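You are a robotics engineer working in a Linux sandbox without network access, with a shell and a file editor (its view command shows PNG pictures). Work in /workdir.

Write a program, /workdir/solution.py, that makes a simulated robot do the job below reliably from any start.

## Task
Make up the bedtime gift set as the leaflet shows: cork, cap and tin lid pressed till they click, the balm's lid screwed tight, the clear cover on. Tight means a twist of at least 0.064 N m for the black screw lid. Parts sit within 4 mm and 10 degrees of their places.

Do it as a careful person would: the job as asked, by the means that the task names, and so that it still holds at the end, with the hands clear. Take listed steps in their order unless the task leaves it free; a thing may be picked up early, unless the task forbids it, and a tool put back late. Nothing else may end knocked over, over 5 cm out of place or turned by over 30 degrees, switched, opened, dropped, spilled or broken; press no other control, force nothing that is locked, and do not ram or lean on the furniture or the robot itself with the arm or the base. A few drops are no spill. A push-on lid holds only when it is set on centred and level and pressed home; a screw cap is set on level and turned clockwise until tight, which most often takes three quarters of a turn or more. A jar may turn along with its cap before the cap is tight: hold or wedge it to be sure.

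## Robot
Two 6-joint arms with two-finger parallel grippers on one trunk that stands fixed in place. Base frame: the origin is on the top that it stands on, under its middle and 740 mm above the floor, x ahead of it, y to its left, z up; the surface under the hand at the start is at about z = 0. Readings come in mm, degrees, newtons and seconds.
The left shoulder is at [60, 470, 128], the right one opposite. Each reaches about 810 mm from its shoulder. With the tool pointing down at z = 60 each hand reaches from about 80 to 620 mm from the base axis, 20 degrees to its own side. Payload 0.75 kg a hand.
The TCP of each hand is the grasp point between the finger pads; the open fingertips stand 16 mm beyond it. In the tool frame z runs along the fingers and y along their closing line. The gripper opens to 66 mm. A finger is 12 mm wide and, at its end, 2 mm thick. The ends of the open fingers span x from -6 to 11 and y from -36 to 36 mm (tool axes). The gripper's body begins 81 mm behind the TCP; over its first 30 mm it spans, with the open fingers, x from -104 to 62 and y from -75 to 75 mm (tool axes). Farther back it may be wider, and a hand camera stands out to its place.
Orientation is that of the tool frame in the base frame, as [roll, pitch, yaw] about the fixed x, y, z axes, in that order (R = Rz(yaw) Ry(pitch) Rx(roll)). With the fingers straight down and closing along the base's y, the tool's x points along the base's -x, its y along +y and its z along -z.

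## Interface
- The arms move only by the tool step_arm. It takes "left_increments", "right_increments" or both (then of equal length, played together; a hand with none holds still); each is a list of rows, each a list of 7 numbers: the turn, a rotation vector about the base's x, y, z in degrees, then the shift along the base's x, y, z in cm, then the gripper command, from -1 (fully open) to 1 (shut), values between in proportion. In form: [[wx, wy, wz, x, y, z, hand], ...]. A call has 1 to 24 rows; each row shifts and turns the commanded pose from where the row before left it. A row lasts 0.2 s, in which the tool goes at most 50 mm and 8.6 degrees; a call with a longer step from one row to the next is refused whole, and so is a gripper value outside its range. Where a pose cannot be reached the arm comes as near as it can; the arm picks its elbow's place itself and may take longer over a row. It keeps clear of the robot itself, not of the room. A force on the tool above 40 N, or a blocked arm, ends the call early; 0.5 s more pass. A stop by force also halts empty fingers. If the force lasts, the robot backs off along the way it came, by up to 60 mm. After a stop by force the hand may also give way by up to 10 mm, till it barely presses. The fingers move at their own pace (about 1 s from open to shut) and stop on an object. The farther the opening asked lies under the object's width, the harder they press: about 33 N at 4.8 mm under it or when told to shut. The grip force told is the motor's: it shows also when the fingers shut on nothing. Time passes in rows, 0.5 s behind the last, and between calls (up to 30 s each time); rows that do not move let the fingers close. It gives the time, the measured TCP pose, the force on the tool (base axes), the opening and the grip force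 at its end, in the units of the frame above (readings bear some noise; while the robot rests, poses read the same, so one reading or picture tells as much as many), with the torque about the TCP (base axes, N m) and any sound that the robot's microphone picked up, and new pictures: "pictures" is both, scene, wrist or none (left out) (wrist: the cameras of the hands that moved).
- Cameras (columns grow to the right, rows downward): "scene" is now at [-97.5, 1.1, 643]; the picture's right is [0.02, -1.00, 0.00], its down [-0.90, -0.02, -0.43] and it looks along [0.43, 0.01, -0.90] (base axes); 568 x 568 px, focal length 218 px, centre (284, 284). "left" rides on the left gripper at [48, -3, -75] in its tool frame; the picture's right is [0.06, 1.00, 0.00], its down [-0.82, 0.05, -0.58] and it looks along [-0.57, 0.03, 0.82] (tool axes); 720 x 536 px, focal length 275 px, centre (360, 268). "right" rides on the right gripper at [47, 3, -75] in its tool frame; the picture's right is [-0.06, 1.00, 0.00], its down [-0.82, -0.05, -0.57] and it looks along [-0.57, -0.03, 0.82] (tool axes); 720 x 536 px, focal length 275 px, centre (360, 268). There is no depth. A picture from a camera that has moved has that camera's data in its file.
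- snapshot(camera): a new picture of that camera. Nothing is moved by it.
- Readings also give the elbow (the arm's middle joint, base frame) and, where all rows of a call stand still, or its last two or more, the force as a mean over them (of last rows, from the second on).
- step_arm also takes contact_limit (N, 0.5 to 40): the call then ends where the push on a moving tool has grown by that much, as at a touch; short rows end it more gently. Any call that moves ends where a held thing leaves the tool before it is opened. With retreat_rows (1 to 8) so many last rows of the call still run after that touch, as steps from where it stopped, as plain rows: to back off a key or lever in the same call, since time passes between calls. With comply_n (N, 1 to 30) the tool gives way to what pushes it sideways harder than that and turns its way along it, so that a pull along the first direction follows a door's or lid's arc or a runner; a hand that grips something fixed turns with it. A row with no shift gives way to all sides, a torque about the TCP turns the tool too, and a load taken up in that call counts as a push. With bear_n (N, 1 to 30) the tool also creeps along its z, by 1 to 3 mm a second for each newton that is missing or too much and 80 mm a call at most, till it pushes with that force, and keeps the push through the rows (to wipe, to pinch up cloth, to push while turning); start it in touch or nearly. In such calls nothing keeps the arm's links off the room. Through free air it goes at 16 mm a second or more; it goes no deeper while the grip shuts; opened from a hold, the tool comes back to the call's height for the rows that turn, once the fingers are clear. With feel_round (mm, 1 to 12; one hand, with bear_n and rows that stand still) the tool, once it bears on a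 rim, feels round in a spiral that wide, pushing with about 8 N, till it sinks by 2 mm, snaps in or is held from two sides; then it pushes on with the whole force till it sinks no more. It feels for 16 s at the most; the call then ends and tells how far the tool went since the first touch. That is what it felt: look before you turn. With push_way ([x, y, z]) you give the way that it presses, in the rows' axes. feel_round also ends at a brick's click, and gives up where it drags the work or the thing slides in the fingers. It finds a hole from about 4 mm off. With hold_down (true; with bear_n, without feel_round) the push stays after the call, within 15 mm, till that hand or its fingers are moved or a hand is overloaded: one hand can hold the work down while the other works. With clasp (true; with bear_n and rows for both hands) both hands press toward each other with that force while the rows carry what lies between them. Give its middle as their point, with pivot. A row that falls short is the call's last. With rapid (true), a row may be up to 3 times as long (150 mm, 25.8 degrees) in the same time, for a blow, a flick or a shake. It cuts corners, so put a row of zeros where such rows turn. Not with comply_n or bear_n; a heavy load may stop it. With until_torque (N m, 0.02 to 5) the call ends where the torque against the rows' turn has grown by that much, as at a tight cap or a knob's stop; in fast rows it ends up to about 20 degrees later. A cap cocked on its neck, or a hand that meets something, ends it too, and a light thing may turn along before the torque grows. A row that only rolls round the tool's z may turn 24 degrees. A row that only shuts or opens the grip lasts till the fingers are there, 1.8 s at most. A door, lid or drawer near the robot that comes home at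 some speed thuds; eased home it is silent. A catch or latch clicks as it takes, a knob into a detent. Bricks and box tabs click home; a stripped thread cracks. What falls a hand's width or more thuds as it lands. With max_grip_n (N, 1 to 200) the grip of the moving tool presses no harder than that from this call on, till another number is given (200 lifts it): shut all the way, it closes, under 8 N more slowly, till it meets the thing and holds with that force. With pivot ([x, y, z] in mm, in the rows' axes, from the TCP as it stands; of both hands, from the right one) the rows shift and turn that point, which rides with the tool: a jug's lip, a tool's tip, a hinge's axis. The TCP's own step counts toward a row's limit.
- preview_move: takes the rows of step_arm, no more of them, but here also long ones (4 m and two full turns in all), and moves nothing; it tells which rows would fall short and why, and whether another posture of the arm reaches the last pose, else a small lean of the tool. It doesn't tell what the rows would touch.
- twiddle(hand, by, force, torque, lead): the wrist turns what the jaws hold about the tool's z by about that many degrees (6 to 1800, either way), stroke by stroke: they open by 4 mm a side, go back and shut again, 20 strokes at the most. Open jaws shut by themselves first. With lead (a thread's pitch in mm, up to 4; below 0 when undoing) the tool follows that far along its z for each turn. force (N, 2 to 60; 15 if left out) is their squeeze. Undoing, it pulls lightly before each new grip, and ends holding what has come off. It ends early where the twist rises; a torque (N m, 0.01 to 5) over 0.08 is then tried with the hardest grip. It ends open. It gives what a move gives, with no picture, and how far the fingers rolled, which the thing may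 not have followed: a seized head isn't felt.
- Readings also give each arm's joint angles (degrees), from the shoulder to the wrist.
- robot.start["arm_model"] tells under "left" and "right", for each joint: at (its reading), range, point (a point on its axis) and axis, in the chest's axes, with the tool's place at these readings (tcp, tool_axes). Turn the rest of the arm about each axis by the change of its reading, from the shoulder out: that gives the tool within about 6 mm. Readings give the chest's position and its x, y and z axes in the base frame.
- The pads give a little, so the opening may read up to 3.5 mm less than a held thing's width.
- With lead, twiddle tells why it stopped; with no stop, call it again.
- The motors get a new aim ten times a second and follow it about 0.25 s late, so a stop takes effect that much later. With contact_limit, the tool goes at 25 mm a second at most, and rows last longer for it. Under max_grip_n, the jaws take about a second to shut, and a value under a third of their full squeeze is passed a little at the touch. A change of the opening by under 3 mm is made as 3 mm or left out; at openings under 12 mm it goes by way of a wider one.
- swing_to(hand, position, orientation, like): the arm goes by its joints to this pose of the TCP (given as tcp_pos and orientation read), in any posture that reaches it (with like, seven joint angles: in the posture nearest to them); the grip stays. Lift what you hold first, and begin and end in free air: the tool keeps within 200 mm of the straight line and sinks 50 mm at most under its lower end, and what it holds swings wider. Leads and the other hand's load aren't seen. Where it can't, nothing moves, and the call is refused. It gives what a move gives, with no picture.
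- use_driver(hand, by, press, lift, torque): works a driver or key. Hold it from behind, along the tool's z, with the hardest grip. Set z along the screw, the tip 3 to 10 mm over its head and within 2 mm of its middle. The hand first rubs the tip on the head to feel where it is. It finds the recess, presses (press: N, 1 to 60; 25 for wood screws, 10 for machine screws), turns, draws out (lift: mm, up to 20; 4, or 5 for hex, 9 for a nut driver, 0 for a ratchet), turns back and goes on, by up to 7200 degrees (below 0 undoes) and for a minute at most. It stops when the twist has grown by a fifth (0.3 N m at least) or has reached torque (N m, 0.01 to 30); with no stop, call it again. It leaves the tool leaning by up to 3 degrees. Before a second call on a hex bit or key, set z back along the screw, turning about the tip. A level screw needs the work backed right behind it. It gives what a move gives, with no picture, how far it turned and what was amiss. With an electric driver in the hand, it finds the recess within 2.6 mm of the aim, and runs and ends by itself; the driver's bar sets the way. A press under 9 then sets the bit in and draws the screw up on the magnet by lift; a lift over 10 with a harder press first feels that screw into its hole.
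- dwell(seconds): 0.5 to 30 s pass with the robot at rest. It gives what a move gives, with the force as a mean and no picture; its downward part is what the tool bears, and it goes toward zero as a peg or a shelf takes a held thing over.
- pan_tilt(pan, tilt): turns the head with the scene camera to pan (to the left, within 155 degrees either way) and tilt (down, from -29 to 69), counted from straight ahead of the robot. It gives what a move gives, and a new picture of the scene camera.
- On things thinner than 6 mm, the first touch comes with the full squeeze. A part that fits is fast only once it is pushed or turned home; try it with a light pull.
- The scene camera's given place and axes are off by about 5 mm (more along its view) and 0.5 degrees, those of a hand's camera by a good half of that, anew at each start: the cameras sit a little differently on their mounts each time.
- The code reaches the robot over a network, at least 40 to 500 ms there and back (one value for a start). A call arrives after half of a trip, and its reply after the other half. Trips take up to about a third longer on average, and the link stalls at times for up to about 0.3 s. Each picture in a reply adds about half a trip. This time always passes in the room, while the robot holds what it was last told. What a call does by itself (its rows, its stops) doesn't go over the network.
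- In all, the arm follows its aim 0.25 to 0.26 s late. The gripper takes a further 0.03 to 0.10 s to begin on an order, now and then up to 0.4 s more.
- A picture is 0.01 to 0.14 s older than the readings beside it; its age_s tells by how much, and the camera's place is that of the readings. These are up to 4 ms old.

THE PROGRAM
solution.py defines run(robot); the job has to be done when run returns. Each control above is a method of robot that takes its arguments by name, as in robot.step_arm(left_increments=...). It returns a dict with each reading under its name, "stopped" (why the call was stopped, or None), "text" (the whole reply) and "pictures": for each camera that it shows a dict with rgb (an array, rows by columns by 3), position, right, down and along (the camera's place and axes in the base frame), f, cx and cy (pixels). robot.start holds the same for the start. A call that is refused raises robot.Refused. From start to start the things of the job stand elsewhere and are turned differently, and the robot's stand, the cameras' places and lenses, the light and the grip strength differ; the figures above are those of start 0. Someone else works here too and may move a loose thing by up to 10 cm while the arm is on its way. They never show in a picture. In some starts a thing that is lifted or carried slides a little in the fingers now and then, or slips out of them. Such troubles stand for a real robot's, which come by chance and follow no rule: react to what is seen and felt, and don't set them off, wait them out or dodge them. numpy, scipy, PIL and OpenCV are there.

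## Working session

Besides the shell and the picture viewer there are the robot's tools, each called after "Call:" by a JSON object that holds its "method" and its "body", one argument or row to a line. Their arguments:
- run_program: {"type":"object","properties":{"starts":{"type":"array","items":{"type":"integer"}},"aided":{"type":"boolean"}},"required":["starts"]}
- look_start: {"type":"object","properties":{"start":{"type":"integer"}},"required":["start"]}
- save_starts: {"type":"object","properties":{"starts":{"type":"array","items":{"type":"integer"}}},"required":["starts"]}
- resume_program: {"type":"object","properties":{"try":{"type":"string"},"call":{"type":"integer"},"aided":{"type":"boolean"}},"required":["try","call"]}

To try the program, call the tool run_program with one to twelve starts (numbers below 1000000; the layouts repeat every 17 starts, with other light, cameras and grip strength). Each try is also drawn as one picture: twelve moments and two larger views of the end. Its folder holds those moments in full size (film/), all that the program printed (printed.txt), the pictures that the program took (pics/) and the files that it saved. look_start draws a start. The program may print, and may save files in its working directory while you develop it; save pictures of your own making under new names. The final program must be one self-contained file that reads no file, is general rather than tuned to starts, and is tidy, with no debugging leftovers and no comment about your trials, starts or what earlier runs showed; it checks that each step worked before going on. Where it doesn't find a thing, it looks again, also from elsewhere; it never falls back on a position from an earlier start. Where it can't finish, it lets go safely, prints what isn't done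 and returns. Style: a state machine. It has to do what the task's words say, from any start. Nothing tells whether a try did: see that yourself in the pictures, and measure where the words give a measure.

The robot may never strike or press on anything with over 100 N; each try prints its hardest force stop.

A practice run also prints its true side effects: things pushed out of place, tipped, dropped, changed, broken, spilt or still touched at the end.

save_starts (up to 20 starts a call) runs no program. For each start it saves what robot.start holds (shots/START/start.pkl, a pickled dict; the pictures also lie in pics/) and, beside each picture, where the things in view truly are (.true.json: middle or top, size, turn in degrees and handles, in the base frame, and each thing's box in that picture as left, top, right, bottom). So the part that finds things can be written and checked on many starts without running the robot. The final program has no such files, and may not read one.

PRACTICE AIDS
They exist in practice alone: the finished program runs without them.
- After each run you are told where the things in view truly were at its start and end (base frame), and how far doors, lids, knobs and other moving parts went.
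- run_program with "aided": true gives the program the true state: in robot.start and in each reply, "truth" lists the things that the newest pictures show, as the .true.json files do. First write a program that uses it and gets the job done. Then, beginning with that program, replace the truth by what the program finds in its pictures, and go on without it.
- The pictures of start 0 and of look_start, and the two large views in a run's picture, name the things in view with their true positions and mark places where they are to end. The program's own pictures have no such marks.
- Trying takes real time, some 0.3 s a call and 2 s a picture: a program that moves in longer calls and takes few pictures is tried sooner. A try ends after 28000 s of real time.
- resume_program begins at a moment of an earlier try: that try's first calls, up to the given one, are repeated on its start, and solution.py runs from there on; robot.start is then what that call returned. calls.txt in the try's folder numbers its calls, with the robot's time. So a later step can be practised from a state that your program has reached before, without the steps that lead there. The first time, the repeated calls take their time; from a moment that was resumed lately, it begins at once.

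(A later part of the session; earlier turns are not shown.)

View /workdir/tmp/ends48.png

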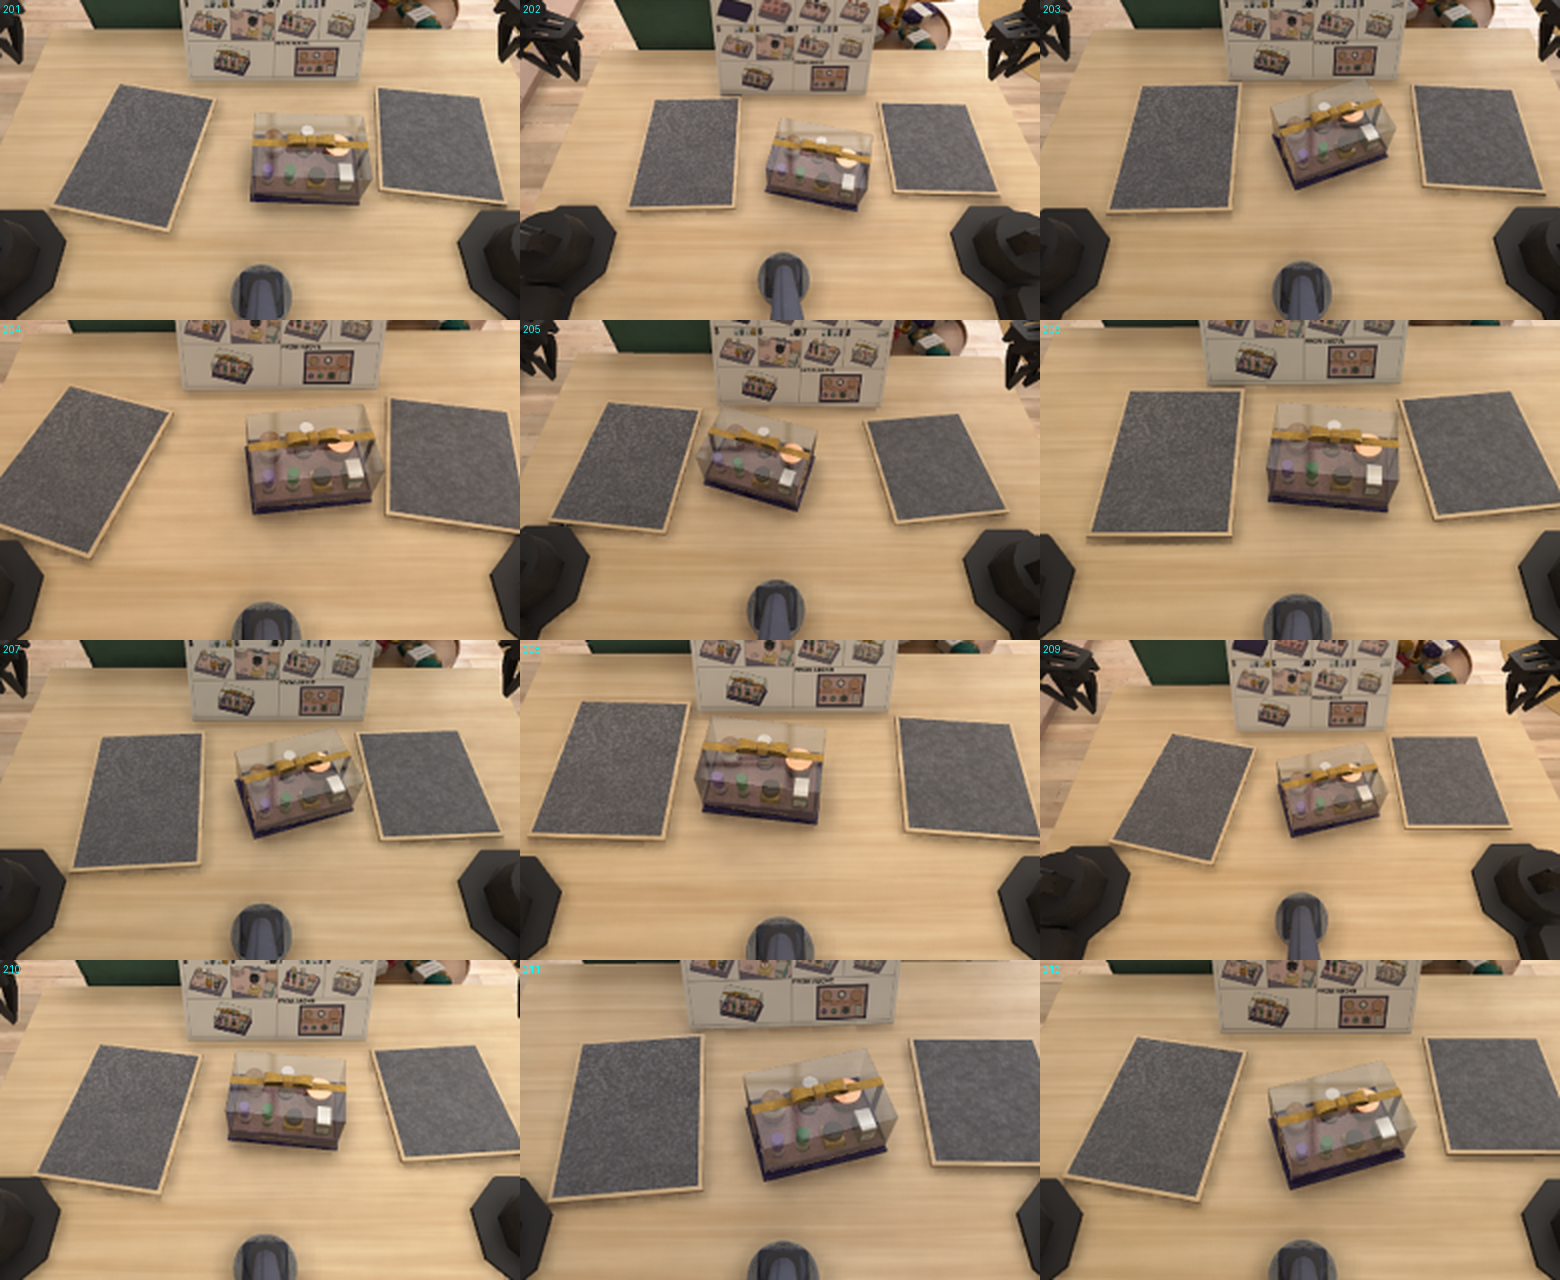

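View /workdir/tmp/m205.png

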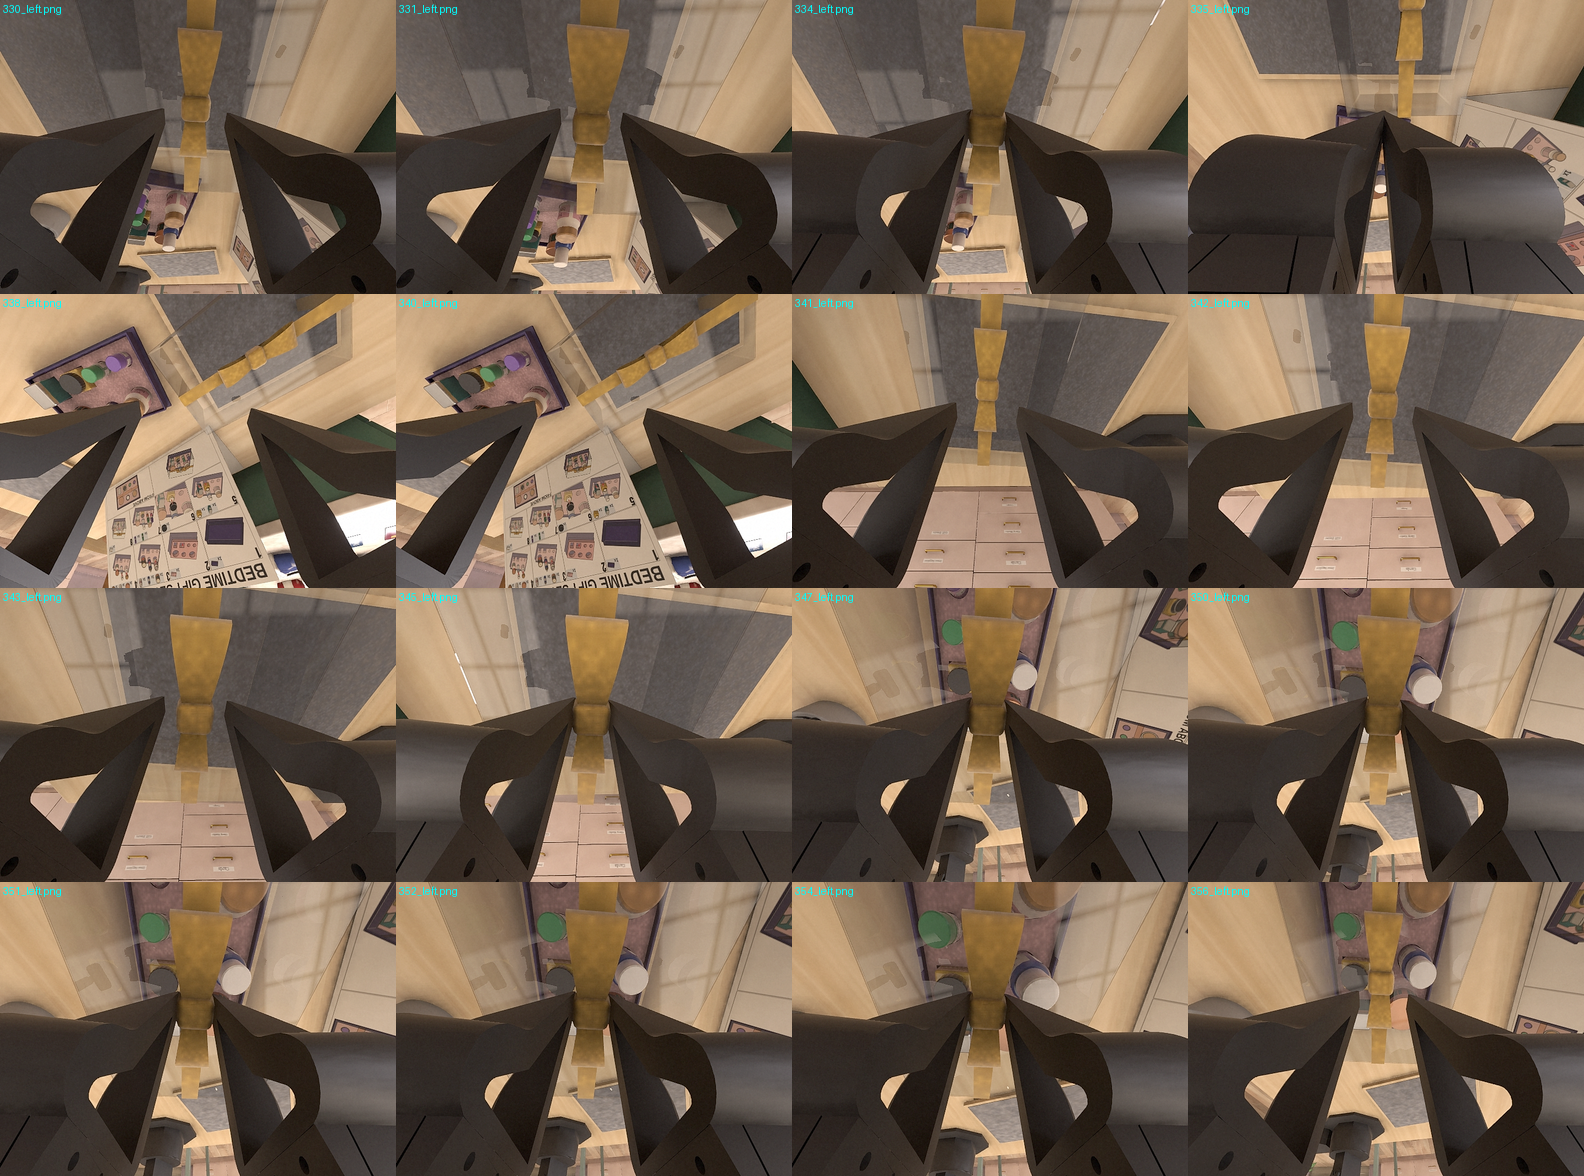

